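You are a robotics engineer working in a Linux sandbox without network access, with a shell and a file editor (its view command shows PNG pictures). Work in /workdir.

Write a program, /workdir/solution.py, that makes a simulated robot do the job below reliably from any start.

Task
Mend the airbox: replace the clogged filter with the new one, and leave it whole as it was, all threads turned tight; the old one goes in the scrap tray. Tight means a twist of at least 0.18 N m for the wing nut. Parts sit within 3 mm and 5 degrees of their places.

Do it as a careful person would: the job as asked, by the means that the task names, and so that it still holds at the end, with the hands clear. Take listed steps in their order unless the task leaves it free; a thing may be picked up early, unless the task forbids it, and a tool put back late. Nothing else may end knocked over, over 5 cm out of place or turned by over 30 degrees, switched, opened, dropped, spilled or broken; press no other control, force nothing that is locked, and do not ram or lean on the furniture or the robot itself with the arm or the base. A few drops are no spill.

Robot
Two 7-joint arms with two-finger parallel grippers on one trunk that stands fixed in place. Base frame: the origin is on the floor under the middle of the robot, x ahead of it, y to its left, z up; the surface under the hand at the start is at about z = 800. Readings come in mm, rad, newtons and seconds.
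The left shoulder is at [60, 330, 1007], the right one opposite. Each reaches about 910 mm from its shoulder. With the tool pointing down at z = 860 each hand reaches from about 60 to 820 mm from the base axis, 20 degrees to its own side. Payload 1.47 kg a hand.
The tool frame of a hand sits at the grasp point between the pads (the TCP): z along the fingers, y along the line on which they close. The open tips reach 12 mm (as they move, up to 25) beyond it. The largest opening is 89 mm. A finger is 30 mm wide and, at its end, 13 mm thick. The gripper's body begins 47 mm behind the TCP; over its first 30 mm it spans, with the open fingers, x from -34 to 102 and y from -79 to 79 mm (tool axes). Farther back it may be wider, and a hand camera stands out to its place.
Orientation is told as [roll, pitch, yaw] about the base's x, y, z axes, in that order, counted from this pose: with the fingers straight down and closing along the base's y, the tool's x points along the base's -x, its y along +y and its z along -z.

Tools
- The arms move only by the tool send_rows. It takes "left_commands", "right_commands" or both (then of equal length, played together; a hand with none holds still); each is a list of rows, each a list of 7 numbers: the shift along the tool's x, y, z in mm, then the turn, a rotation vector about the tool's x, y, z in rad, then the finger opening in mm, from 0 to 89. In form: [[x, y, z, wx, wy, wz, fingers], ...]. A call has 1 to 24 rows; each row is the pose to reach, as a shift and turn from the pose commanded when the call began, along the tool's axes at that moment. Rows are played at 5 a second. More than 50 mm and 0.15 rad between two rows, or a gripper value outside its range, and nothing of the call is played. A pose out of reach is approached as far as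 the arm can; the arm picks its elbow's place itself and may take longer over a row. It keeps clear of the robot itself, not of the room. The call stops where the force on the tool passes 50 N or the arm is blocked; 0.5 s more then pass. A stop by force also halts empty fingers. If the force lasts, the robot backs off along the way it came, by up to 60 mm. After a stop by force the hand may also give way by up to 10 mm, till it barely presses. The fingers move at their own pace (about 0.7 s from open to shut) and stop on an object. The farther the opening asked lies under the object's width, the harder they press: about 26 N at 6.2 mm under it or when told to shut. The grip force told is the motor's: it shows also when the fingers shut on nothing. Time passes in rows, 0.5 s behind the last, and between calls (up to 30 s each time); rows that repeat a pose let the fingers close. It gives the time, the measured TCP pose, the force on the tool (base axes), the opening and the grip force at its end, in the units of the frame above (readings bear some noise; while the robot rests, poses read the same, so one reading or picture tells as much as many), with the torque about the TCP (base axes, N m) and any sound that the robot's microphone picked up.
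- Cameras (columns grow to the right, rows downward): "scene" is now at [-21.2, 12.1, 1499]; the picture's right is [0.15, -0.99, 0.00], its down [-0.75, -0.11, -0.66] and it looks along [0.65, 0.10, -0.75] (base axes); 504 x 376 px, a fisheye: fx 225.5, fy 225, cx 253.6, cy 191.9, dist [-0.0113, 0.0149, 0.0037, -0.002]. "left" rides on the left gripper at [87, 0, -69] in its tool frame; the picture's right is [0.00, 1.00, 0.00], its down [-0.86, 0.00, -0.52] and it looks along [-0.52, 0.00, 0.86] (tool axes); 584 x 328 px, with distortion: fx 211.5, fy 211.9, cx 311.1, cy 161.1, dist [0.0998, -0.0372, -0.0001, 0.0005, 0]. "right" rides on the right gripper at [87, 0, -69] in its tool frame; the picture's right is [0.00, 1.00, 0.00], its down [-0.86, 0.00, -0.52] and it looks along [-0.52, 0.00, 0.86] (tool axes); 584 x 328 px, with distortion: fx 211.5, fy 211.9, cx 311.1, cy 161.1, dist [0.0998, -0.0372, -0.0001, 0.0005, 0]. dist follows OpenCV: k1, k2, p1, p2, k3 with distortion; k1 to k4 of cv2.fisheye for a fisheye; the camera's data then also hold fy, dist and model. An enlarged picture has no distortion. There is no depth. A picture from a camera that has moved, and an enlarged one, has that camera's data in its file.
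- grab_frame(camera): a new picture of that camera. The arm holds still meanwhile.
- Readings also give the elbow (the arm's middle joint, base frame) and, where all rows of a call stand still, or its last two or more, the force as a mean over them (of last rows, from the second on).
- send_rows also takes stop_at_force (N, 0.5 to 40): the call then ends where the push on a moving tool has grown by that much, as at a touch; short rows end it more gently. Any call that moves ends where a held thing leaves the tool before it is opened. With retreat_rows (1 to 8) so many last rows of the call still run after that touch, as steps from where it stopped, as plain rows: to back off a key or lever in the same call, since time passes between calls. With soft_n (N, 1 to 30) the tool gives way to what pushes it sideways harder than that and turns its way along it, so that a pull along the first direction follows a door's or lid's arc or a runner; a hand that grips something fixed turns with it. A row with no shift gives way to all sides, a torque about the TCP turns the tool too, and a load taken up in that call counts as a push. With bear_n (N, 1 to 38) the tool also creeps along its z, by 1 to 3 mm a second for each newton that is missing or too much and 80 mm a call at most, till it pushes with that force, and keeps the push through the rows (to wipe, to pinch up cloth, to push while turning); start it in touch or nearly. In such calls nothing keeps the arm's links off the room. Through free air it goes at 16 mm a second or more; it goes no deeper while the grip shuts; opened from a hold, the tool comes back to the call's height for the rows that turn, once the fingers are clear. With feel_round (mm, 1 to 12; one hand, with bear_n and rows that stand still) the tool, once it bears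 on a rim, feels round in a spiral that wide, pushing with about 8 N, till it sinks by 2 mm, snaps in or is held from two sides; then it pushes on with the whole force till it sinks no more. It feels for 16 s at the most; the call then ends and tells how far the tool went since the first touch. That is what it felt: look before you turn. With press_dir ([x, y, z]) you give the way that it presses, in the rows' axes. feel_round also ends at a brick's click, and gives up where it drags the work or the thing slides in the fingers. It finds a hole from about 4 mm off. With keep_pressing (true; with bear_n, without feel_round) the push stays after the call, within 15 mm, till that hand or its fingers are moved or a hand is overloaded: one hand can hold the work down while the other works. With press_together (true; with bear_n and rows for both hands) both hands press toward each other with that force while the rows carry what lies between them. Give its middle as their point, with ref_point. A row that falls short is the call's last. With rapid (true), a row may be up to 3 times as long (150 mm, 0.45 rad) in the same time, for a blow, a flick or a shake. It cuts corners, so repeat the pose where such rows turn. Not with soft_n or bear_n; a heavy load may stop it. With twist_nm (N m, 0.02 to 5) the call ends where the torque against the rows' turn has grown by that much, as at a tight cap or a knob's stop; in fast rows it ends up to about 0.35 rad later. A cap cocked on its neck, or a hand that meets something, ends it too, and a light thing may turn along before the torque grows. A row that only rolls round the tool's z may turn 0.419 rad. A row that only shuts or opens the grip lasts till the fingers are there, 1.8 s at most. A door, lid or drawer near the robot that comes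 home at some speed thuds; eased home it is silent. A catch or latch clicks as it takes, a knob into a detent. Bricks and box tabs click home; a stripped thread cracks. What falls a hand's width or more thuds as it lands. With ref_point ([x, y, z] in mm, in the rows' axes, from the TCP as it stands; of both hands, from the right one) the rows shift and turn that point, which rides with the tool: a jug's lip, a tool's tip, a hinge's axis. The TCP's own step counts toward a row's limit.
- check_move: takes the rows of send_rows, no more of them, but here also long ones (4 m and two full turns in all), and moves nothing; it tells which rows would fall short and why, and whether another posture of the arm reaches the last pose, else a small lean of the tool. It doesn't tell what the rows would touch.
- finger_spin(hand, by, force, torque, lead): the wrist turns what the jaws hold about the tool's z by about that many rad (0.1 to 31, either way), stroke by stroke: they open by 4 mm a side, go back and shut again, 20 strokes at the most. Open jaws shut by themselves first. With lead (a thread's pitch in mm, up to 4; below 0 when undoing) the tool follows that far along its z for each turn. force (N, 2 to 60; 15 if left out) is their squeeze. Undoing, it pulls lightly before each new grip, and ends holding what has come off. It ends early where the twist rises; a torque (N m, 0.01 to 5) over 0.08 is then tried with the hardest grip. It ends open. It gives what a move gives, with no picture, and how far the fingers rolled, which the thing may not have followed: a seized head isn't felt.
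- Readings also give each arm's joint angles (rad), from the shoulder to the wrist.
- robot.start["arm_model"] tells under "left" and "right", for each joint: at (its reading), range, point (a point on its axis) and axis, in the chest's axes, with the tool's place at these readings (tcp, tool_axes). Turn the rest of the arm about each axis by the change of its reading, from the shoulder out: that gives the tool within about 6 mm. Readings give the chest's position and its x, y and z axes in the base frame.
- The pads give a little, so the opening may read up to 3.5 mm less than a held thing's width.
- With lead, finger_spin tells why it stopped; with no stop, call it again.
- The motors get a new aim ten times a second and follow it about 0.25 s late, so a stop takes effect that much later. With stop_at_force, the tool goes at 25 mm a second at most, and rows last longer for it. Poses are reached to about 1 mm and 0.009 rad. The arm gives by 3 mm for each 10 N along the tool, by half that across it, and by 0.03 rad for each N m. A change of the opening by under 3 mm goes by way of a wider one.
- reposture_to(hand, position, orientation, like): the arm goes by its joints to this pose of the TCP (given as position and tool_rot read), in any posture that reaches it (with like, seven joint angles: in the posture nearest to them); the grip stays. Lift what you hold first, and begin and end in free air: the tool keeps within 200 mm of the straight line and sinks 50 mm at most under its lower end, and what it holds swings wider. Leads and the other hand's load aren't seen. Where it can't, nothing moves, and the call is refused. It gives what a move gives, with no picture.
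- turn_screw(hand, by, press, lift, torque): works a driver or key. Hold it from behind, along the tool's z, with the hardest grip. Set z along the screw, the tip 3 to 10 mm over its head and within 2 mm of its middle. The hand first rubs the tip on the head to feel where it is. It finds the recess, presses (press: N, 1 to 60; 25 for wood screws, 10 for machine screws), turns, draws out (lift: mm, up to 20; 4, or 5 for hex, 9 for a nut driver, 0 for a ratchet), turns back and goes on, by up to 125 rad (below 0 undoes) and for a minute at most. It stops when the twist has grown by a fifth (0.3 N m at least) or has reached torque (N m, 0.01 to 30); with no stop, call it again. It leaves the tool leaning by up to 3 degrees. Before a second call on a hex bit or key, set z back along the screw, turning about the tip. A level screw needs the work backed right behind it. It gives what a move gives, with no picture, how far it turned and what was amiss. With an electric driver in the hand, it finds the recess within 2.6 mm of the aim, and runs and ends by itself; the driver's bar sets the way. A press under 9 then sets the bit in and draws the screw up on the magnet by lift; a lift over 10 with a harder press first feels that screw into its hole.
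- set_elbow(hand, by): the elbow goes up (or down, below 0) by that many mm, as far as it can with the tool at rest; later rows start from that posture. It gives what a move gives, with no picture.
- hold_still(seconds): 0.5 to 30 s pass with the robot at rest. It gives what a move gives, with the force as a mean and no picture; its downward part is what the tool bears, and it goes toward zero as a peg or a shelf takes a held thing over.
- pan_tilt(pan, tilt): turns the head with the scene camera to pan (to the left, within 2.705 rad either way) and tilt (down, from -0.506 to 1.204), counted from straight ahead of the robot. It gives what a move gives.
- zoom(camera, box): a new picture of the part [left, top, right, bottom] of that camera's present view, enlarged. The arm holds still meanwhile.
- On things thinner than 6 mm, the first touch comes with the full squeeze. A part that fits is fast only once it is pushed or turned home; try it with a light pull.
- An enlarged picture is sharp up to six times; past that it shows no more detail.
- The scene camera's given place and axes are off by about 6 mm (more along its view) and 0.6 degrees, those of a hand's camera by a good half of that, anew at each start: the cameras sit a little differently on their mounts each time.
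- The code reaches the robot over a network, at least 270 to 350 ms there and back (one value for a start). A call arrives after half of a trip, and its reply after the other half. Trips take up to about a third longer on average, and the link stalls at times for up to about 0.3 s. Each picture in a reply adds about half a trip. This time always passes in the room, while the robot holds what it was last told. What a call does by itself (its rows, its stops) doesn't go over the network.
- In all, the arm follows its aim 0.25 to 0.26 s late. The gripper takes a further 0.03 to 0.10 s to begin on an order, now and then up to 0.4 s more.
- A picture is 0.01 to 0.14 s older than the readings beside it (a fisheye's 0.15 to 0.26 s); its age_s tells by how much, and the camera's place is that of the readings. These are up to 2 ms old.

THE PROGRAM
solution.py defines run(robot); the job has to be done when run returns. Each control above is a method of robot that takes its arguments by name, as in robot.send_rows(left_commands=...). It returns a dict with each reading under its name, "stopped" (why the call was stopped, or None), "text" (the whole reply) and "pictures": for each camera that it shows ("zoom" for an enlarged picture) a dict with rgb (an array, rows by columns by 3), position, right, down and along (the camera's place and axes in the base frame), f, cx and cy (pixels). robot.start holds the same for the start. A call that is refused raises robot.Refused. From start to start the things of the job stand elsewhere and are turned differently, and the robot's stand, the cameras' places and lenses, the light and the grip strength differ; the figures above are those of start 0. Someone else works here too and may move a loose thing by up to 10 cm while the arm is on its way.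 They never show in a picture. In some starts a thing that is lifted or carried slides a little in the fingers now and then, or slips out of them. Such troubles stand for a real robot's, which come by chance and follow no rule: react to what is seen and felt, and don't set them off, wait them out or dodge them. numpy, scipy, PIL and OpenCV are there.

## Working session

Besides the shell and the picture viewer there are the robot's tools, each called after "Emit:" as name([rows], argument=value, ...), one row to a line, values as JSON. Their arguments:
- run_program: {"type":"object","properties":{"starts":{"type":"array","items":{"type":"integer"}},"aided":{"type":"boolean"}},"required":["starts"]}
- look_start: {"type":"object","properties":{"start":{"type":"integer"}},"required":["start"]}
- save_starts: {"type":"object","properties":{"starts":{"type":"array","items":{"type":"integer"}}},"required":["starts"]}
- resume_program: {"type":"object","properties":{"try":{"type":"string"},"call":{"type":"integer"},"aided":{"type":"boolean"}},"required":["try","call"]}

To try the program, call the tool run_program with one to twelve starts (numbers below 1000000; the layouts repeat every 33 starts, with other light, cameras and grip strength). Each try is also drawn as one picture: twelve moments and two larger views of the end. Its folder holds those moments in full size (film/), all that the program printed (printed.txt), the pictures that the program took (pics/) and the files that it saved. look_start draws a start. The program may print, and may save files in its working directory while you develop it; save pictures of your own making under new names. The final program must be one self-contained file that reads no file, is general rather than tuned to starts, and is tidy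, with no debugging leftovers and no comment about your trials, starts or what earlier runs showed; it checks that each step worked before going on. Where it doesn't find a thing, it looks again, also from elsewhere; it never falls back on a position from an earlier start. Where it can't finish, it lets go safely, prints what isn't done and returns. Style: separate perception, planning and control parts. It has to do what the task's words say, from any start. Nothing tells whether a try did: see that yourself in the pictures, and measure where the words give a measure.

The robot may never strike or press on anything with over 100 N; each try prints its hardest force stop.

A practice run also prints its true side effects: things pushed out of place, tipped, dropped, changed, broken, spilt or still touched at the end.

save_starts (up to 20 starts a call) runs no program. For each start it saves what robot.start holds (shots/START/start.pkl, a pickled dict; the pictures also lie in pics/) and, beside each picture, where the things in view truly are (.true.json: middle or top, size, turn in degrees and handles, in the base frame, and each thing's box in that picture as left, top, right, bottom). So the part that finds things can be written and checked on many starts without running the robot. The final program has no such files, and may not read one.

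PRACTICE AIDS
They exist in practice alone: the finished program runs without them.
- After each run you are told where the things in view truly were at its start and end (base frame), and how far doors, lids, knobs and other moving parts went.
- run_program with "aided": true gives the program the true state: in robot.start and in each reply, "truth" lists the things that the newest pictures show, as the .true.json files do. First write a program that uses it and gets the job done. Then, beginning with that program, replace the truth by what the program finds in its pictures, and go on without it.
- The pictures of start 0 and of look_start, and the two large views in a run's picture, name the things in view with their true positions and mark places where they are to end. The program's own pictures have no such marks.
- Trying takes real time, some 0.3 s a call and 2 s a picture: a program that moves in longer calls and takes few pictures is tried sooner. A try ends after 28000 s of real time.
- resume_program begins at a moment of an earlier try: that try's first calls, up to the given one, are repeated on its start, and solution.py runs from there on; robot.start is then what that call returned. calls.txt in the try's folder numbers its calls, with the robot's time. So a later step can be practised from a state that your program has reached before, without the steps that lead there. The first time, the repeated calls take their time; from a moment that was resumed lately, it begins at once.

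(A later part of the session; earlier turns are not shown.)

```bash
        """Carries the held part to one of the places, sets it down by feel and lets go."""
        arm, bench, part = self.arm, self.bench, self.arm.hold.part
        if bench.on_stud(bench.places[part]) and not self.carry_along([raised(arm.aim, 10)], pace=4, stop_at_force=12):
            self.release()
            raise Stuck(f"the {part.name} doesn't come off")
        for _ in range(5):
            goal, route = self.planner.choose_place(arm.aim, arm.hold, places(arm.hold.part_at(arm.aim)))
            if goal is None:
                break
            if not self.carry_along(route, pace=26):
                continue
            arm.hold = self.lookout.in_hand(arm)
            if self.fit(goal) if bench.on_stud(goal) else self.set_down(goal):
                bench.places[part], tool = goal, arm.hold.tool_at(goal)
                self.release()
                arm.settle(at_height(tool, arm.aim[2, 3]))
                return
        raise OutOfReach(f"can't set the {part.name} down where it belongs")

    def foot_height(self):
        return self.arm.hold.part_at(self.arm.measured)[2, 3] - self.bench.height

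    def lower_part(self, frame, **options):
        touched = self.lower(self.arm.hold.tool_at(frame), **options)
        self.check_hold()
        return touched

    def tray_stayed(self):
        """Looks past the held part at the tray; tells whether it is still where it was."""
        arm, bench = self.arm, self.bench
        before = bench.places[TRAY]
        for rise in (0, 70):
            self.carry_along([raised(arm.aim, rise)])
            now = self.lookout.measure(arm, TRAY, before, reach=115, slack=loose_slack(TRAY))
            if now is not None:
                bench.places[TRAY] = bench.at_rest(now)
                break
        return apart(before, bench.places[TRAY]) < 12

    def set_down(self, goal):
        """Lowers the held part onto the bench or into the tray; tells whether it stands there."""
        arm, bench = self.arm, self.bench
        if bench.in_tray(arm.hold.part, goal) and not self.tray_stayed():
            return False
        self.carry_along([at_height(arm.hold.tool_at(goal), arm.aim[2, 3])])
        if self.lower_part(raised(goal, -8), force=3, gently=16):
            floor = goal[2, 3] - bench.height
            if self.foot_height() > floor + 5:
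                arm.hold = self.lookout.in_hand(arm)
            if self.foot_height() < floor + 6:
                return True
        bench.bad_spots.append(goal)
        return False

    def fit(self, goal):
        """Lowers the held part over the stud, feeling round for the hole; tells whether it went on."""
        arm, bench, part = self.arm, self.bench, self.arm.hold.part
        offsets = [np.zeros(3)] + [radius * heading(2 * np.pi * 2 * index / count)
                                   for radius, count in ((1.3, 5), (2.6, 9)) for index in range(count)]
        self.carry_along([at_height(arm.hold.tool_at(goal), arm.aim[2, 3])])
        for offset in offsets:
            frame = shifted(goal, offset)
            above = arm.hold.tool_at(at_height(frame, bench.height + FIRST_TOUCH[part] + 5))
            self.carry_along([above], pace=12)
            arm.settle(above)
            if not self.lower_part(at_height(frame, bench.height + THREADED[part]), gently=99):
                for force in (4, 9):
                    self.lower_part(raised(frame, -5), force=force)
                    if self.foot_height() < SEATS[part] + 3:
                        break
                return True
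            self.carry_along([at_height(arm.aim, above[2, 3])], pace=12)
            arm.hold = self.lookout.in_hand(arm)
            if self.foot_height() < FIRST_TOUCH[part]:
                return False
        return False

    def parking(self, part):
        return lambda frame: self.planner.free_spots(part, yaw_of(frame))

    def park(self, part):
        bench = self.bench
        self.bring(part, self.parking(part),
                   lambda frame: apart(frame, bench.box) > 70 + part.radius and tilt_of(frame) < 0.2
                   and frame[2, 3] < bench.height + 5 and not bench.in_tray(part, frame))

    def scrap(self, part):
        def places(frame):
            tray = self.bench.places[TRAY]
            return [Place(upright(carry(tray, (x, y, 4)), yaw_of(frame)), 1.5 * np.hypot(x, y))
                    for x, y in ((0, 0), (20, 0), (-20, 0), (0, 12), (0, -12))]

        self.bring(part, places, lambda frame: self.bench.in_tray(part, frame))

    def seat(self, part):
        bench = self.bench

        def places(frame):
            if part is COVER:
                return [Place(bench.seat(COVER_SEAT), turn_cost=300)]
            return [Place(bench.seat(SEATS[part], yaw_of(frame)))]

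        def arrived(frame):
            return (apart(frame, bench.box) < 3 and frame[2, 3] < bench.height + SEATS[part] + 3
                    and tilt_of(frame) < (0.2 if part is NUT else 0.045))

        self.bring(part, places, arrived)

    # ---- turning the nut

    def see_nut(self):
        """The nut's pose on the stud."""
        bench = self.bench
        expected = bench.places[NUT][2, 3] - bench.height
        for wind in (0.0, 1.2, -1.2):
            self.look_from(carry(bench.box, 110 * UP), 60, wind)
            nut = self.lookout.measure(self.arm, NUT, bench.seat(expected), reach=3, slack=(1, 1, 3, 0.02, 0.02))
            if nut is not None and apart(nut, bench.box) < 4:
                height = np.clip(nut[2, 3] - bench.height, NUT_SEAT, NUT_LOOSE)
                return bench.seat(min((NUT_SEAT, NUT_LOOSE, height + 1.5), key=lambda z: abs(z - height)), yaw_of(nut))
        raise Astray("the wing nut isn't on the stud")

    def go_to_nut(self):
        """Puts the open fingers round the nut, along its wings."""
        arm, bench = self.arm, self.bench
        middle = bench.seat(0, arm.reach.spin_for(bench.box[:3, 3], 0))
        bench.places[NUT] = nearest_turn(self.see_nut(), middle)
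        tool = grasp(NUT, BY_HUB).tool_at(bench.places[NUT])
        self.travel(raised(tool, 25), BY_HUB.opening)
        arm.settle(raised(tool, 25))
        if self.lower(tool, force=5, gently=0):
            raise Astray("the fingers can't get round the wing nut")

    def leave_nut(self):
        """Opens the fingers and lifts them off the nut, noting how it stands."""
        arm = self.arm
        nut = grasp(NUT, BY_HUB).part_at(arm.aim)
        self.bench.places[NUT] = self.bench.seat(np.clip(nut[2, 3] - self.bench.height, NUT_SEAT, NUT_LOOSE), yaw_of(nut))
        arm.set_grip(max(BY_HUB.opening, arm.opening + 8))
        arm.follow([raised(arm.aim, 30)])

    def stroke(self, angle, press=0.0, **options):
        """Grips the nut and turns it along its thread; above 0 undoes. Tells whether it turned all the way."""
        count = 1 + int(abs(angle) / 0.4)
        rows = [[0, 0, 0, 0, 0, 0, 0]] * 2 + [[0, 0, press, 0, 0, 0, 0]] * bool(press)
        rows += [[0, 0, press - PITCH * part / (2 * np.pi), 0, 0, -part, 0]
                 for part in np.linspace(0, angle, count + 1)[1:]]
        whole = self.arm.send(rows + rows[-1:], **options)
        if abs(self.arm.opening - BY_HUB.width) > 4:
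            raise Astray("the fingers don't hold the wing nut by its hub")
        return whole

    def wind_back(self, angle, rise=0.0):
        """Opens the fingers and turns them back for the next stroke."""
        rows = [[0, 0, -rise, 0, 0, -part, BY_HUB.opening] for part in np.linspace(0, angle, 2 + int(abs(angle) / 0.4))]
        self.arm.send([[0, 0, 0, 0, 0, 0, BY_HUB.opening]] * bool(rise) + rows)

    def nut_is_free(self):
        """Pulls lightly at the held nut."""
        self.arm.send([[0, 0, -4.5, 0, 0, 0, 0]] * 4)
        free = self.arm.force[2] > -2.8
        self.arm.send([[0, 0, 4.5, 0, 0, 0, 0]])
        return free

    def unscrew(self):
        arm = self.arm
        top = grasp(NUT, BY_HUB).tool_at(self.bench.seat(NUT_LOOSE))[2, 3]
        for count in range(30):
            self.stroke(np.pi / 2 - arm.reach.wind(arm.aim))
            if (count % 4 == 3 or arm.aim[2, 3] > top - 0.4) and self.nut_is_free():
                return
            self.wind_back(-np.pi, rise=min(0, top - arm.aim[2, 3]))
        raise Stuck("the wing nut doesn't come loose")

    def start_thread(self):
        arm = self.arm
        self.stroke(-np.pi / 2 - arm.reach.wind(arm.aim), press=1.2, twist_nm=0.25)
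        self.wind_back(np.pi, rise=1.2)
        for press in (1.2, 1.5, 1.8, 2.1, 2.4):
            self.stroke(-np.pi / 2 - arm.reach.wind(arm.aim), press=press, twist_nm=0.25)
            self.wind_back(np.pi, rise=press)
            arm.set_grip(0)
            if not self.nut_is_free():
                return
        raise Astray("the wing nut's thread doesn't catch")

    def screw_tight(self):
        arm = self.arm
        if self.bench.places[NUT][2, 3] > self.bench.height + NUT_LOOSE - 1:
            self.start_thread()
        for _ in range(24):
            if not self.stroke(-np.pi / 2 - arm.reach.wind(arm.aim), twist_nm=0.22) and self.pull_tight():
                return
            self.wind_back(np.pi)
        raise Astray("the wing nut doesn't get tight")

    def pull_tight(self):
        """Turns on in small steps, reading the twist; False where the wrist has to go back first."""
        arm = self.arm
        while arm.reach.wind(arm.aim) > -2.5:
            if not arm.send([[0, 0, 0, 0, 0, 0.11, 0]] * 3):
                return False
            if arm.torque[2] > TIGHT:
                arm.send([[0, 0, 0, 0, 0, 0.02, 0]] * 3)
                if arm.torque[2] > TIGHT - 0.05:
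                    return True
        return False

    def turn_nut(self, action):
        self.go_to_nut()
        try:
            action()
        finally:
            self.leave_nut()

    # ---- the job

    def remove_nut(self):
        for _ in range(4):
            try:
                if self.bench.on_stud(self.bench.places[NUT]):
                    self.turn_nut(self.unscrew)
                    self.bench.places[NUT] = self.see_nut()
                self.park(NUT)
                return
            except (Astray, Stuck):
                self.find(NUT)
        raise Trouble("the wing nut doesn't come off")

    def refit_nut(self):
        for _ in range(4):
            try:
                self.seat(NUT)
                self.turn_nut(self.screw_tight)
                if self.see_nut()[2, 3] < self.bench.height + NUT_SEAT + 4.5:
                    return
                self.remove_nut()
            except Astray:
                self.find(NUT)
        raise Trouble("the wing nut doesn't get tight on the cover")

    def check_scrap(self):
        """Makes sure that the clogged filter is still in the tray."""
        for part in (TRAY, OLD_FILTER):
            self.find(part)
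        self.scrap(OLD_FILTER)

    def let_go(self):
        """Sets down whatever is held and takes the hand clear."""
        if self.arm is None:
            return
        if self.arm.hold:
            with suppress(Trouble):
                self.put(self.parking(self.arm.hold.part))
        if self.arm.hold:
            self.lower(self.arm.hold.tool_at(self.bench.places[self.arm.hold.part]), force=3)
            self.release()
        self.withdraw()


def run(robot):
    mechanic = Mechanic(robot)
    steps = [("find the things", mechanic.get_ready),
             ("take off the wing nut", mechanic.remove_nut),
             ("take off the cover", lambda: mechanic.park(COVER)),
             ("put the clogged filter in the scrap tray", lambda: mechanic.scrap(OLD_FILTER)),
             ("put in the new filter", lambda: mechanic.seat(NEW_FILTER)),
             ("put the cover back", lambda: mechanic.seat(COVER)),
             ("put the wing nut back and turn it tight", mechanic.refit_nut),
             ("check that the clogged filter is in the tray", mechanic.check_scrap)]
    for index, (_, step) in enumerate(steps):
        try:
            step()
        except (Trouble, robot.Refused) as trouble:
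            print(f"Stopped: {trouble}. Not done: {'; '.join(name for name, _ in steps[index:])}.")
            break
    else:
        print("The airbox is mended.")
    with suppress(robot.Refused):
        mechanic.let_go()
''')
sub(C,'''    def airbox(self):''','''    def move_box(self, box):
        """Notes a better estimate of the airbox's pose; what is on its stud goes along."""
        shift = box[:3, 3] - self.box[:3, 3]
        self.places = {part: shifted(frame, shift * self.on_stud(frame)) for part, frame in self.places.items()}
        self.box = box

    def airbox(self):''')
sub(G,'import itertools\n','import itertools\nfrom contextlib import suppress\n')
sub(G,'def heading(','''def nearest_turn(frame, like):
    """Of a pose and the same one turned by half a turn about its z, the one nearer to another pose."""
    return frame if frame[:3, 0] @ like[:3, 0] >= 0 else frame @ upright((0, 0, 0), np.pi)


def heading(''')
E
cat > hook.py <<'E'

# ---------------- development hook (never in the final file)
import pickle as _pk, time as _tm, traceback as _tb
np.set_printoptions(precision=2,suppress=True,linewidth=220)
_S=dict(t=0,truth={},n=0,call=0,depth=0,tt={},ev=[],f=open('log.txt','w'))
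_NAMES={'wing nut':'wing nut','cover':'grey airbox cover','new filter':'new filter','clogged filter':'clogged filter','scrap tray':'scrap tray'}
def _ps(T): return 'None' if T is None else '[%.1f %.1f %.1f y%.0f t%.1f]'%(*T[:3,3],np.degrees(yaw_of(T)),np.degrees(tilt_of(T)))
def _tr(part):
    t=_S['truth'].get(_NAMES.get(part.name))
    return '' if t is None else 'TRUE[%d %d %d y%d t%d]@%d'%(*t['centre'][:2],t['foot_top_z'][0],t['yaw'],t['tilt'],_S['tt'][t['name']])
def _log(*a): print('%3d %5.1f'%(_S['call'],_S['t']),' '*_S['depth'],*a,flush=True,file=_S['f'])
class _Proxy:
    def __init__(s,r): s._r=r; s.start=r.start; s.Refused=r.Refused
    def __getattr__(s,n):
        f=getattr(s._r,n)
        def g(**k):
            try: r=f(**k)
            except s.Refused as e: _log('REFUSED',n,e); raise
            _S['call']+=1; _S['t']=r.get('time_s',_S['t'])
            for t in r.get('truth',[]):
                if 'centre' in t:
                    o=_S['truth'].get(t['name']); m=_S.get('m'); h=m and m.arm and m.arm.hold
                    if o and t['name'] in _NAMES.values() and not(h and _NAMES[h.part.name]==t['name']) and np.linalg.norm(np.subtract(o['centre'],t['centre']))>6: _log('JUMP',t['name'],o['centre'],'->',t['centre'],'tilt',t['tilt'])
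                    _S['truth'][t['name']]=t; _S['tt'][t['name']]=_S['call']
            x=[l for l in r['text'].split('\n') if any(w in l for w in('out of reach','sound','heard','thud','click','crack'))]
            st=r.get('stopped')
            if st and ('changed by as much' in st or 'torque grew' in st): st=None
            if st or x: _log('!',n,(st or '')[:150],x or '')
            return r
        return g
def _wrap(cls,name,after=None,before=None):
    f=getattr(cls,name); static=isinstance(cls.__dict__[name],staticmethod)
    def g(*a,**k):
        if before: before(*a,**k)
        _S['depth']+=1
        try: r=f(*a,**k)
        except Trouble as e:
            if not getattr(e,'told',0): e.told=1; _log('EXC',name,type(e).__name__,e)
            raise
        finally: _S['depth']-=1
        if after: after(r,*a,**k)
        return r
    setattr(cls,name,staticmethod(g) if static else g)
def _save(v,arm,*a,**k):
    _S['n']+=1; _S['view']=v
    _pk.dump(dict(picture={**v.picture,'rgb':cv2.imencode('.png',v.picture['rgb'])[1]},frame=v.frame,tool=arm.aim,measured=arm.measured,opening=arm.opening,truth=dict(_S['truth']),things=[(p.name,f) for p,f in _S['m'].bench.places.items()],box=_S['m'].bench.box,hold=arm.hold and (arm.hold.part.name,arm.hold.tool)),open('v%03d.pkl'%_S['call'],'wb'))
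_wrap(Arm,'close_up',_save); _wrap(Arm,'overview',_save)
_wrap(Lookout,'measure',lambda r,s,arm,p,g,**k:_log('measure',p.name,_ps(r),'%.2f'%(likeness(_S['view'],p,g if r is None else r,s.bench.things(p)+([(arm.hold.part,arm.hold.part_at(arm.aim))] if arm.hold else []))[0]),'guess',_ps(g),_tr(p)))
_wrap(Lookout,'in_hand',lambda r,arm:_log('in_hand',r.part.name,'d',inverse(r.tool)[:3,3]-inverse(arm.hold.tool)[:3,3],'rot',np.degrees(Rotation.from_matrix(r.tool[:3,:3].T@arm.hold.tool[:3,:3]).as_rotvec()),_ps(r.part_at(arm.aim)),'%.2f'%likeness(_S['view'],r.part,r.part_at(arm.aim))[0],'open',arm.opening,_tr(r.part)))
_wrap(Lookout,'find_all',lambda r,s,a:_log('found',_ps(s.bench.box),[(p.name,_ps(f)) for p,f in s.bench.places.items()]))
_cal=calibrate
def calibrate(mount,tools,seen,box,bench):
    m,b=_cal(mount,tools,seen,box,bench)
    _S['cal']=(inverse(mount)@m,[carry(t@m@s,95*UP)-carry(b,95*UP) for t,s in zip(tools,seen)])
    return m,b
_wrap(Mechanic,'survey',lambda r,s:_log('survey',s.arm.side,_ps(s.bench.box),_tr(COVER),'mount',_S['cal'][0][:3,3],'n',len(_S['cal'][1]),'res %.1f'%np.std(_S['cal'][1]),'edges',[(round(np.degrees(np.arctan2(o[1],o[0]))),int(d)) for o,d in s.bench.edges]))
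_wrap(Mechanic,'find',lambda r,s,p:_log('find',p.name,_ps(s.bench.places[p]),_tr(p)))
_wrap(Mechanic,'take',lambda r,s,p,pl:_log('TOOK',p.name,'tilt %.0f wind %.1f stretch %.2f'%(180-np.degrees(tilt_of(s.arm.hold.tool)),s.arm.reach.wind(s.arm.aim),s.arm.reach.stretch(s.arm.aim)),'open',s.arm.opening,'F',s.arm.force,'q',s.arm.joints))
_wrap(Mechanic,'release',lambda r,s:_log('PUT',_S['p'].name,_ps(s.bench.places[_S['p']]),_tr(_S['p'])),lambda s:_S.update(p=s.arm.hold.part))
_wrap(Mechanic,'put'); _wrap(Mechanic,'turn_nut'); _wrap(Mechanic,'see_nut'); _wrap(Mechanic,'bring'); _wrap(Mechanic,'travel')
_wrap(Mechanic,'lower',lambda r,s,t,**k:r and _log('touch z %.1f of %.1f'%(s.arm.measured[2,3],t[2,3]),'F',s.arm.force,_tr(s.arm.hold.part) if s.arm.hold else ''))
_wrap(Mechanic,'stroke',lambda r,s,a,**k:_log('stroke %.2f z %.1f'%(a,s.arm.aim[2,3]),r,'open',s.arm.opening,'F',s.arm.force,'T',s.arm.torque[2],_tr(NUT)))
_wrap(Mechanic,'nut_is_free',lambda r,s:_log('free',r))
_wrap(Mechanic,'pull_tight',lambda r,s:_log('tight',r,s.arm.torque,s.arm.force,_tr(NUT)))
_init=Mechanic.__init__
def _i(s,robot): _S['m']=s; _init(s,robot)
Mechanic.__init__=_i
_run=run
def run(robot):
    _S['rng']=np.random.default_rng(int(robot.start['pictures']['scene']['rgb'].sum()))
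    if '_inject' in globals(): _inject()
    t=_tm.process_time(); _run(_Proxy(robot)); _log('END cpu %.0f'%(_tm.process_time()-t),[_tr(p) for p in(NUT,COVER,NEW_FILTER,OLD_FILTER,TRAY)])
E
cat > mk.sh <<'E'
cd /workdir; cat src/[a-z]_*.py > solution.py; [ "$1" = final ] || cat hook.py $1 >> solution.py; python3 -c "import ast;ast.parse(open('/workdir/solution.py').read())"; python3 -m pyflakes solution.py 2>/dev/null; wc -l solution.py
E
cat > ev.sh <<'E'
# notable events of a run number
for d in $(ls -d runs/$1_start* | sort -V); do echo "== $d nutmiss $(grep -c 'touch z 94[3-9]' $d/log.txt) $(grep -h 'tight True' $d/log.txt | awk '{print $1,$7,$8}') $(grep survey $d/log.txt | sed -E 's/.*survey (l|r).* (n [0-9].*)/\1 \2/')"; grep -E "JUMP|EXC|REFUSED|None|  ! |INJECT${2:+|$2}" $d/log.txt | sed -E 's/ q \[.*//; s/ +/ /g; s/; the commanded pose is now the measured one//' | cut -c1-170 | head -${3:-14}; done
E
sed -i 's/P.choose_place(p,fr@hold,hold,pl(fr))/P.choose_place(hold.tool_at(fr),hold,pl(fr))/' t12.py; bash mk.sh; export OMP_NUM_THREADS=1 OPENBLAS_NUM_THREADS=1; timeout 570 python3 t12.py | tail -33 | awk '{printf "%s%s", $0, (NR%2?" | ":"\n")}'
```

```text
1651 solution.py
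 0 l d 624 747 ...... ...... ...... ......  |  1 l d 574 597 ...... ...... ...... X..X.. 
 2 l d 574 597 ...... ...... ...... ......  |  3 l d 603 697 ...... ...... ...... ...... 
 4 l d 460 820 ...... ...... ...... ......  |  5 l d 310 747 ...... ...... ...... ...... 
 6 l d 624 747 ...... ..X.X. ...... ....X.  |  7 l d 427 881 ...... ...... ...... ...... 
 8 l d 587 648 ...... ...... ...... X.....  |  9 l d 624 747 ...... ...... ...... ...X.. 
10 l d 587 648 ...... ...... ...... ......  | 11 l d 603 697 ...... ...... ...... X.X.X. 
12 l d 310 747 ...... ...... ...... ......  | 13 l d 603 697 ...... ...... ...... ...X.. 
14 r d 608 623 ...... ...... ...... ..X...  | 15 r d 608 623 ...... ...... ...... ...X.. 
16 r d 559 614 ...... ...... ...... ..X...  | 17 l d 603 697 ...... ...... ...... .o.... 
18 l d 603 697 ...... ...... ...... ...X..  | 19 l d 539 642 ...... ...... ...... ...... 
20 r d 559 614 ...... ...... ...... ......  | 21 l d 574 597 ...... ...... ...... .....X 
22 r d 639 722 ...... ...... ...... .....X  | 23 r d 608 623 ...... ...... ...... ...... 
24 l d 603 697 ...... ...... ...... ......  | 25 l d 635 656 .o.o.o ...... ...... .....X 
26 l d 603 697 ...... ...... ...... ......  | 27 l d 310 747 ...... ...... ...... .....X 
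28 l d 665 574 o..oo. ...... ...... ..o.o.  | 29 l d 623 608 ...... ...... ...... .X.... 
30 l d 635 656 .o..oo ...... ...... ...X..  | 31 l d 635 656 ...... ...... ...... oXo... 
32 l d 310 747 ...... ...... ...... ......  | 
```

```bash
cd /workdir; ls; cat mk.sh; cat ev.sh; wc -l src/*.py; cat hook.py
```

```text
an1.py
an2.py
arm_model.pkl
dev.py
ed.py
ev.sh
exp.py
hook.py
kin.py
lib0.py
mk.sh
mont.py
pics
pr.sh
runs
shots
solution.py
src
src_v1
start0
t1.py
t10.py
t11.py
t12.py
t2.py
t3.py
t4.py
t5.py
t6.py
t7.py
t8.py
t9.py
tab.py
tab2.py
v
cd /workdir; cat src/[a-z]_*.py > solution.py; [ "$1" = final ] || cat hook.py $1 >> solution.py; python3 -c "import ast;ast.parse(open('/workdir/solution.py').read())"; python3 -m pyflakes solution.py 2>/dev/null; wc -l solution.py
# notable events of a run number
for d in $(ls -d runs/$1_start* | sort -V); do echo "== $d nutmiss $(grep -c 'touch z 94[3-9]' $d/log.txt) $(grep -h 'tight True' $d/log.txt | awk '{print $1,$7,$8}') $(grep survey $d/log.txt | sed -E 's/.*survey (l|r).* (n [0-9].*)/\1 \2/')"; grep -E "JUMP|EXC|REFUSED|None|  ! |INJECT${2:+|$2}" $d/log.txt | sed -E 's/ q \[.*//; s/ +/ /g; s/; the commanded pose is now the measured one//' | cut -c1-170 | head -${3:-14}; done
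   91 src/a_geom.py
  157 src/b_shapes.py
  305 src/c_percept.py
  270 src/d_plan.py
  756 src/e_control.py
 1579 total

# ---------------- development hook (never in the final file)
import pickle as _pk, time as _tm, traceback as _tb
np.set_printoptions(precision=2,suppress=True,linewidth=220)
_S=dict(t=0,truth={},n=0,call=0,depth=0,tt={},ev=[],f=open('log.txt','w'))
_NAMES={'wing nut':'wing nut','cover':'grey airbox cover','new filter':'new filter','clogged filter':'clogged filter','scrap tray':'scrap tray'}
def _ps(T): return 'None' if T is None else '[%.1f %.1f %.1f y%.0f t%.1f]'%(*T[:3,3],np.degrees(yaw_of(T)),np.degrees(tilt_of(T)))
def _tr(part):
    t=_S['truth'].get(_NAMES.get(part.name))
    return '' if t is None else 'TRUE[%d %d %d y%d t%d]@%d'%(*t['centre'][:2],t['foot_top_z'][0],t['yaw'],t['tilt'],_S['tt'][t['name']])
def _log(*a): print('%3d %5.1f'%(_S['call'],_S['t']),' '*_S['depth'],*a,flush=True,file=_S['f'])
class _Proxy:
    def __init__(s,r): s._r=r; s.start=r.start; s.Refused=r.Refused
    def __getattr__(s,n):
        f=getattr(s._r,n)
        def g(**k):
            try: r=f(**k)
            except s.Refused as e: _log('REFUSED',n,e); raise
            _S['call']+=1; _S['t']=r.get('time_s',_S['t'])
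            for t in r.get('truth',[]):
                if 'centre' in t:
                    o=_S['truth'].get(t['name']); m=_S.get('m'); h=m and m.arm and m.arm.hold
                    if o and t['name'] in _NAMES.values() and not(h and _NAMES[h.part.name]==t['name']) and np.linalg.norm(np.subtract(o['centre'],t['centre']))>6: _log('JUMP',t['name'],o['centre'],'->',t['centre'],'tilt',t['tilt'])
                    _S['truth'][t['name']]=t; _S['tt'][t['name']]=_S['call']
            x=[l for l in r['text'].split('\n') if any(w in l for w in('out of reach','sound','heard','thud','click','crack'))]
            st=r.get('stopped')
            if st and ('changed by as much' in st or 'torque grew' in st): st=None
            if st or x: _log('!',n,(st or '')[:150],x or '')
            return r
        return g
def _wrap(cls,name,after=None,before=None):
    f=getattr(cls,name); static=isinstance(cls.__dict__[name],staticmethod)
    def g(*a,**k):
        if before: before(*a,**k)
        _S['depth']+=1
        try: r=f(*a,**k)
        except Trouble as e:
            if not getattr(e,'told',0): e.told=1; _log('EXC',name,type(e).__name__,e)
            raise
        finally: _S['depth']-=1
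        if after: after(r,*a,**k)
        return r
    setattr(cls,name,staticmethod(g) if static else g)
def _save(v,arm,*a,**k):
    _S['n']+=1; _S['view']=v
    _pk.dump(dict(picture={**v.picture,'rgb':cv2.imencode('.png',v.picture['rgb'])[1]},frame=v.frame,tool=arm.aim,measured=arm.measured,opening=arm.opening,truth=dict(_S['truth']),things=[(p.name,f) for p,f in _S['m'].bench.places.items()],box=_S['m'].bench.box,hold=arm.hold and (arm.hold.part.name,arm.hold.tool)),open('v%03d.pkl'%_S['call'],'wb'))
_wrap(Arm,'close_up',_save); _wrap(Arm,'overview',_save)
_wrap(Lookout,'measure',lambda r,s,arm,p,g,**k:_log('measure',p.name,_ps(r),'%.2f'%(likeness(_S['view'],p,g if r is None else r,s.bench.things(p)+([(arm.hold.part,arm.hold.part_at(arm.aim))] if arm.hold else []))[0]),'guess',_ps(g),_tr(p)))
_wrap(Lookout,'in_hand',lambda r,arm:_log('in_hand',r.part.name,'d',inverse(r.tool)[:3,3]-inverse(arm.hold.tool)[:3,3],'rot',np.degrees(Rotation.from_matrix(r.tool[:3,:3].T@arm.hold.tool[:3,:3]).as_rotvec()),_ps(r.part_at(arm.aim)),'%.2f'%likeness(_S['view'],r.part,r.part_at(arm.aim))[0],'open',arm.opening,_tr(r.part)))
_wrap(Lookout,'find_all',lambda r,s,a:_log('found',_ps(s.bench.box),[(p.name,_ps(f)) for p,f in s.bench.places.items()]))
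_cal=calibrate
def calibrate(mount,tools,seen,box,bench):
    m,b=_cal(mount,tools,seen,box,bench)
    _S['cal']=(inverse(mount)@m,[carry(t@m@s,95*UP)-carry(b,95*UP) for t,s in zip(tools,seen)])
    return m,b
_wrap(Mechanic,'survey',lambda r,s:_log('survey',s.arm.side,_ps(s.bench.box),_tr(COVER),'mount',_S['cal'][0][:3,3],'n',len(_S['cal'][1]),'res %.1f'%np.std(_S['cal'][1]),'edges',[(round(np.degrees(np.arctan2(o[1],o[0]))),int(d)) for o,d in s.bench.edges]))
_wrap(Mechanic,'find',lambda r,s,p:_log('find',p.name,_ps(s.bench.places[p]),_tr(p)))
_wrap(Mechanic,'take',lambda r,s,p,pl:_log('TOOK',p.name,'tilt %.0f wind %.1f stretch %.2f'%(180-np.degrees(tilt_of(s.arm.hold.tool)),s.arm.reach.wind(s.arm.aim),s.arm.reach.stretch(s.arm.aim)),'open',s.arm.opening,'F',s.arm.force,'q',s.arm.joints))
_wrap(Mechanic,'release',lambda r,s:_log('PUT',_S['p'].name,_ps(s.bench.places[_S['p']]),_tr(_S['p'])),lambda s:_S.update(p=s.arm.hold.part))
_wrap(Mechanic,'put'); _wrap(Mechanic,'turn_nut'); _wrap(Mechanic,'see_nut'); _wrap(Mechanic,'bring'); _wrap(Mechanic,'travel')
_wrap(Mechanic,'lower',lambda r,s,t,**k:r and _log('touch z %.1f of %.1f'%(s.arm.measured[2,3],t[2,3]),'F',s.arm.force,_tr(s.arm.hold.part) if s.arm.hold else ''))
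_wrap(Mechanic,'stroke',lambda r,s,a,**k:_log('stroke %.2f z %.1f'%(a,s.arm.aim[2,3]),r,'open',s.arm.opening,'F',s.arm.force,'T',s.arm.torque[2],_tr(NUT)))
_wrap(Mechanic,'nut_is_free',lambda r,s:_log('free',r))
_wrap(Mechanic,'pull_tight',lambda r,s:_log('tight',r,s.arm.torque,s.arm.force,_tr(NUT)))
_init=Mechanic.__init__
def _i(s,robot): _S['m']=s; _init(s,robot)
Mechanic.__init__=_i
_run=run
def run(robot):
    _S['rng']=np.random.default_rng(int(robot.start['pictures']['scene']['rgb'].sum()))
    if '_inject' in globals(): _inject()
    t=_tm.process_time(); _run(_Proxy(robot)); _log('END cpu %.0f'%(_tm.process_time()-t),[_tr(p) for p in(NUT,COVER,NEW_FILTER,OLD_FILTER,TRAY)])
```

```bash
cd /workdir; cat src/a_geom.py src/b_shapes.py
```

```text
"""Mend the airbox: nut off, cover off, change the filter, cover on, nut tight.

The parts of this file, in order: geometry, shapes, perception, planning, control.
Lengths are in mm, angles in rad. A pose is a 4 x 4 matrix in the robot's base frame.
"""
import itertools
from contextlib import suppress
from dataclasses import dataclass
from functools import cached_property

import cv2
import numpy as np
from scipy.ndimage import map_coordinates, maximum_filter
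from scipy.optimize import least_squares
from scipy.spatial.transform import Rotation

# ================================================================ geometry

UP = np.array([0.0, 0.0, 1.0])
FINGERS_DOWN = np.diag([-1.0, 1.0, -1.0])


def pose(position=(0, 0, 0), rotation=np.eye(3)):
    matrix = np.eye(4)
    matrix[:3, :3], matrix[:3, 3] = rotation, position
    return matrix


def turn(vector):
    return Rotation.from_rotvec(np.asarray(vector, float)).as_matrix()


def upright(position, yaw=0.0):
    return pose(position, turn(yaw * UP))


def shifted(frame, shift):
    return pose(shift) @ frame


def raised(frame, height):
    return shifted(frame, height * UP)


def at_height(frame, z):
    return raised(frame, z - frame[2, 3])


def inverse(frame):
    return pose(-frame[:3, :3].T @ frame[:3, 3], frame[:3, :3].T)


def carry(frame, points):
    return np.asarray(points, float) @ frame[:3, :3].T + frame[:3, 3]


def turn_between(start, end):
    """The rotation vector from one pose to another, in the first one's axes."""
    return Rotation.from_matrix(start[:3, :3].T @ end[:3, :3]).as_rotvec()


def yaw_of(frame):
    return np.arctan2(frame[1, 0], frame[0, 0])


def tilt_of(frame):
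    return np.arccos(np.clip(frame[2, 2], -1, 1))


def apart(first, second):
    """The level distance between two poses."""
    return np.linalg.norm(first[:2, 3] - second[:2, 3])


def wrap(angle, period=2 * np.pi):
    return (angle + period / 2) % period - period / 2


def nearest_turn(frame, like):
    """Of a pose and the same one turned by half a turn about its z, the one nearer to another pose."""
    return frame if frame[:3, 0] @ like[:3, 0] >= 0 else frame @ upright((0, 0, 0), np.pi)


def heading(angle):
    return np.stack([np.cos(angle), np.sin(angle), np.zeros_like(angle)], -1)


def unit(vectors):
    return vectors / (np.linalg.norm(vectors, axis=-1, keepdims=True) + 1e-9)


# ================================================================ shapes

class Solid:
    """An outline in the x-z plane, turned about z or, with a half width, drawn out along y."""

    CELL = 0.25

    def __init__(self, outline, half_width=None, colour=None, frame=np.eye(4), step=3.0):
        self.outline = np.array(outline, float)
        self.half_width, self.colour, self.frame, self.step = half_width, colour, frame, step
        self.corner = self.outline.min(0) - 1
        cells = np.round((self.outline - self.corner) / self.CELL).astype(np.int32)
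        self.section = cv2.fillPoly(np.zeros(cells.max(0)[::-1] + 5, np.uint8), [cells], 1)
        self.sides = list(zip(self.outline, np.roll(self.outline, -1, 0)))

    def moved(self, frame):
        return Solid(self.outline, self.half_width, self.colour, frame @ self.frame, self.step)

    def holds(self, points):
        x, y, z = np.moveaxis(carry(inverse(self.frame), points), -1, 0)
        across = np.hypot(x, y) if self.half_width is None else x
        column = np.clip((across - self.corner[0]) / self.CELL + 0.5, 0, self.section.shape[1] - 1)
        row = np.clip((z - self.corner[1]) / self.CELL + 0.5, 0, self.section.shape[0] - 1)
        inside = self.section[row.astype(int), column.astype(int)] > 0
        return inside if self.half_width is None else inside & (abs(y) < self.half_width)

    def _line(self, start, end):
        start, end = np.array(start), np.array(end)
        count = int(np.linalg.norm(end - start) / self.step)
        share = (np.arange(count)[:, None] + 0.5) / max(count, 1)
        return start + share * (end - start), np.tile(unit(end - start), (count, 1))

    def _ring(self, radius, z):
        angles = np.linspace(0, 2 * np.pi, max(12, int(2 * np.pi * radius / self.step)), endpoint=False)
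        return radius * heading(angles) + z * UP, heading(angles + np.pi / 2)

    @cached_property
    def _creases(self):
        lines, w = [], self.half_width
        for (x0, z0), (x1, z1) in self.sides:
            if w is not None:
                lines += [self._line((x0, y, z0), (x1, y, z1)) for y in (-w, w)]
                lines.append(self._line((x0, -w, z0), (x0, w, z0)))
            elif x0 > 0:
                lines.append(self._ring(x0, z0))
        return lines

    def edges(self, eye):
        """Points and directions of the creases, and of the contour as seen from the eye."""
        eye = carry(inverse(self.frame), eye)
        lines, distance = list(self._creases), np.hypot(*eye[:2])
        for (x0, z0), (x1, z1) in self.sides:
            if self.half_width is None and x0 == x1 and z1 > z0 and distance > x0:
                angles = np.arctan2(eye[1], eye[0]) + np.arccos(x0 / distance) * np.array([-1, 1])
                lines += [self._line(side + z0 * UP, side + z1 * UP) for side in x0 * heading(angles)]
        points, directions = map(np.concatenate, zip(*lines))
        return carry(self.frame, points), directions @ self.frame[:3, :3].T

    @cached_property
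    def skin(self):
        """Points spread evenly over the faces."""
        points = []
        for (x0, z0), (x1, z1) in self.sides:
            for x, _, z in self._line((x0, 0, z0), (x1, 0, z1))[0][1::2]:
                if self.half_width is not None:
                    points.append(self._line((x, -self.half_width, z), (x, self.half_width, z))[0][1::2])
                elif x > 0:
                    points.append(self._ring(x, z)[0][::2])
        return carry(self.frame, np.concatenate(points + [np.zeros((0, 3))]))


def block(x, y, z, frame=np.eye(4), **options):
    """A box between two bounds along each axis."""
    outline = [(x[0], z[0]), (x[1], z[0]), (x[1], z[1]), (x[0], z[1])]
    return Solid(outline, (y[1] - y[0]) / 2, frame=frame @ pose((0, np.mean(y), 0)), **options)


def tube(radius, bore, low, high, **options):
    return Solid([(bore, low), (radius, low), (radius, high), (bore, high)], **options)


@dataclass(eq=False)
class Part:
    """A thing of the job. Its frame lies in the middle of its foot, with z up."""
    name: str
    solids: list
    radius: float
    height: float
    period: float = 0.0         # the turn about z after which it looks the same; 0 when round

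    def holds(self, points):
        inside = np.zeros(points.shape[:-1], bool)
        near = (np.hypot(points[..., 0], points[..., 1]) < self.radius + 2) & (points[..., 2] < self.height + 1)
        inside[near] = np.any([solid.holds(points[near]) for solid in self.solids], 0)
        return inside

    def edges(self, eye):
        return map(np.concatenate, zip(*[solid.edges(eye) for solid in self.solids]))

    @cached_property
    def cloud(self):
        return np.concatenate([next(self.edges(UP))] + [solid.skin for solid in self.solids])

    def skins(self):
        """(colour's name, points of that colour)"""
        return [(name, np.concatenate([solid.skin for solid in self.solids if solid.colour == name]))
                for name in sorted({solid.colour for solid in self.solids} - {None})]


def filter_solids(pleats):
    return [tube(28, 15, 0, 4.2, colour="red"), tube(28, 15, 53.8, 58, colour="red"),
            tube(27.5, 16, 4.2, 53.8, colour=pleats)]


def assembly(name, *pieces):
    """One part made of (part, height of its foot) on a common axis; the first one gives its width."""
    solids = [solid.moved(pose(z * UP)) for part, z in pieces for solid in part.solids]
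    return Part(name, solids, pieces[0][0].radius, max(part.height + z for part, z in pieces),
                max(part.period for part, _ in pieces))


HALF_TURN = upright((0, 0, 0), np.pi)
WING = Solid([(7, 1.6), (13.9, 2.9), (18.3, 10.7), (18.3, 18), (12.2, 18), (7, 9.3)], 1.5, step=1.2)
HUB = Solid([(3.9, 0), (7.5, 0), (7.5, 8.5), (7.1, 9), (3.9, 9)], colour="grey", step=1.2)
NUT = Part("wing nut", [HUB, WING, WING.moved(HALF_TURN)], 19, 18, np.pi)
COVER = Part("cover", [Solid([(3.9, 0), (41.8, 0), (41.8, 56.4), (38.4, 60.9), (18.3, 60.9), (18.3, 75.8), (17.1, 77),
                              (3.9, 77)], colour="pale")], 42, 77)
NEW_FILTER = Part("new filter", filter_solids("yellow"), 28, 58)
OLD_FILTER = Part("clogged filter", filter_solids(None), 28, 58)
STUD = Part("stud", [Solid([(0, 40), (2.9, 40), (2.9, 120.3), (1.9, 121.6), (0, 121.6)], step=1.2)], 3, 122)
BASE = Part("airbox", [block((-62, 62), (-50, 50), (0, 8), colour="red", step=4),
                       Solid([(0, 18), (46.2, 18), (46.2, 36.5), (43.5, 36.5), (43.5, 30), (0, 30)], step=4)],
            80, 37, np.pi)
TRAY = Part("scrap tray", [block((-68.5, 68.5), (-59, 59), (0, 4), colour="yellow", step=8)]
            + [block(x, y, (0, 29.5), frame, colour="yellow", step=8) for frame in (np.eye(4), HALF_TURN)
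               for x, y in (((69, 75), (-60, 60)), ((-70, 70), (59.5, 65.5)))], 99, 30, np.pi)

FILTER_SEAT, COVER_SEAT, NUT_SEAT = 30.0, 31.0, 108.0       # heights of their feet above the bench
NUT_LOOSE = 114.0                                           # where the nut rests on the thread's start
OPEN_BOX = assembly("airbox", (BASE, 0), (STUD, 0))
CLOSED_BOX = assembly("airbox", (BASE, 0), (STUD, 0), (COVER, COVER_SEAT))
BOX_FITTINGS = Part("inlet and bolts", [block((-12, 12), (-74, 74), (0, 32)), block((-60, 60), (-48, 48), (0, 15))],
                    80, 32)


def finger_tip(opening):
    """How far the finger tips reach beyond the TCP: they swing on links."""
    return np.sqrt(55 ** 2 - (opening / 2 - 9) ** 2) - 30


def fingers(opening):
    """What of the gripper hides things from its camera, in the tool's frame."""
    tip, side = finger_tip(opening), opening / 2
    pieces = (((-16, 16), (side, side + 9), (tip - 45, tip + 1)), ((-17, 17), (side + 3, side + 24), (-60, tip - 14)))
    return Part("fingers", [block(*piece, frame) for piece in pieces for frame in (np.eye(4), HALF_TURN)], 75, 26)
```

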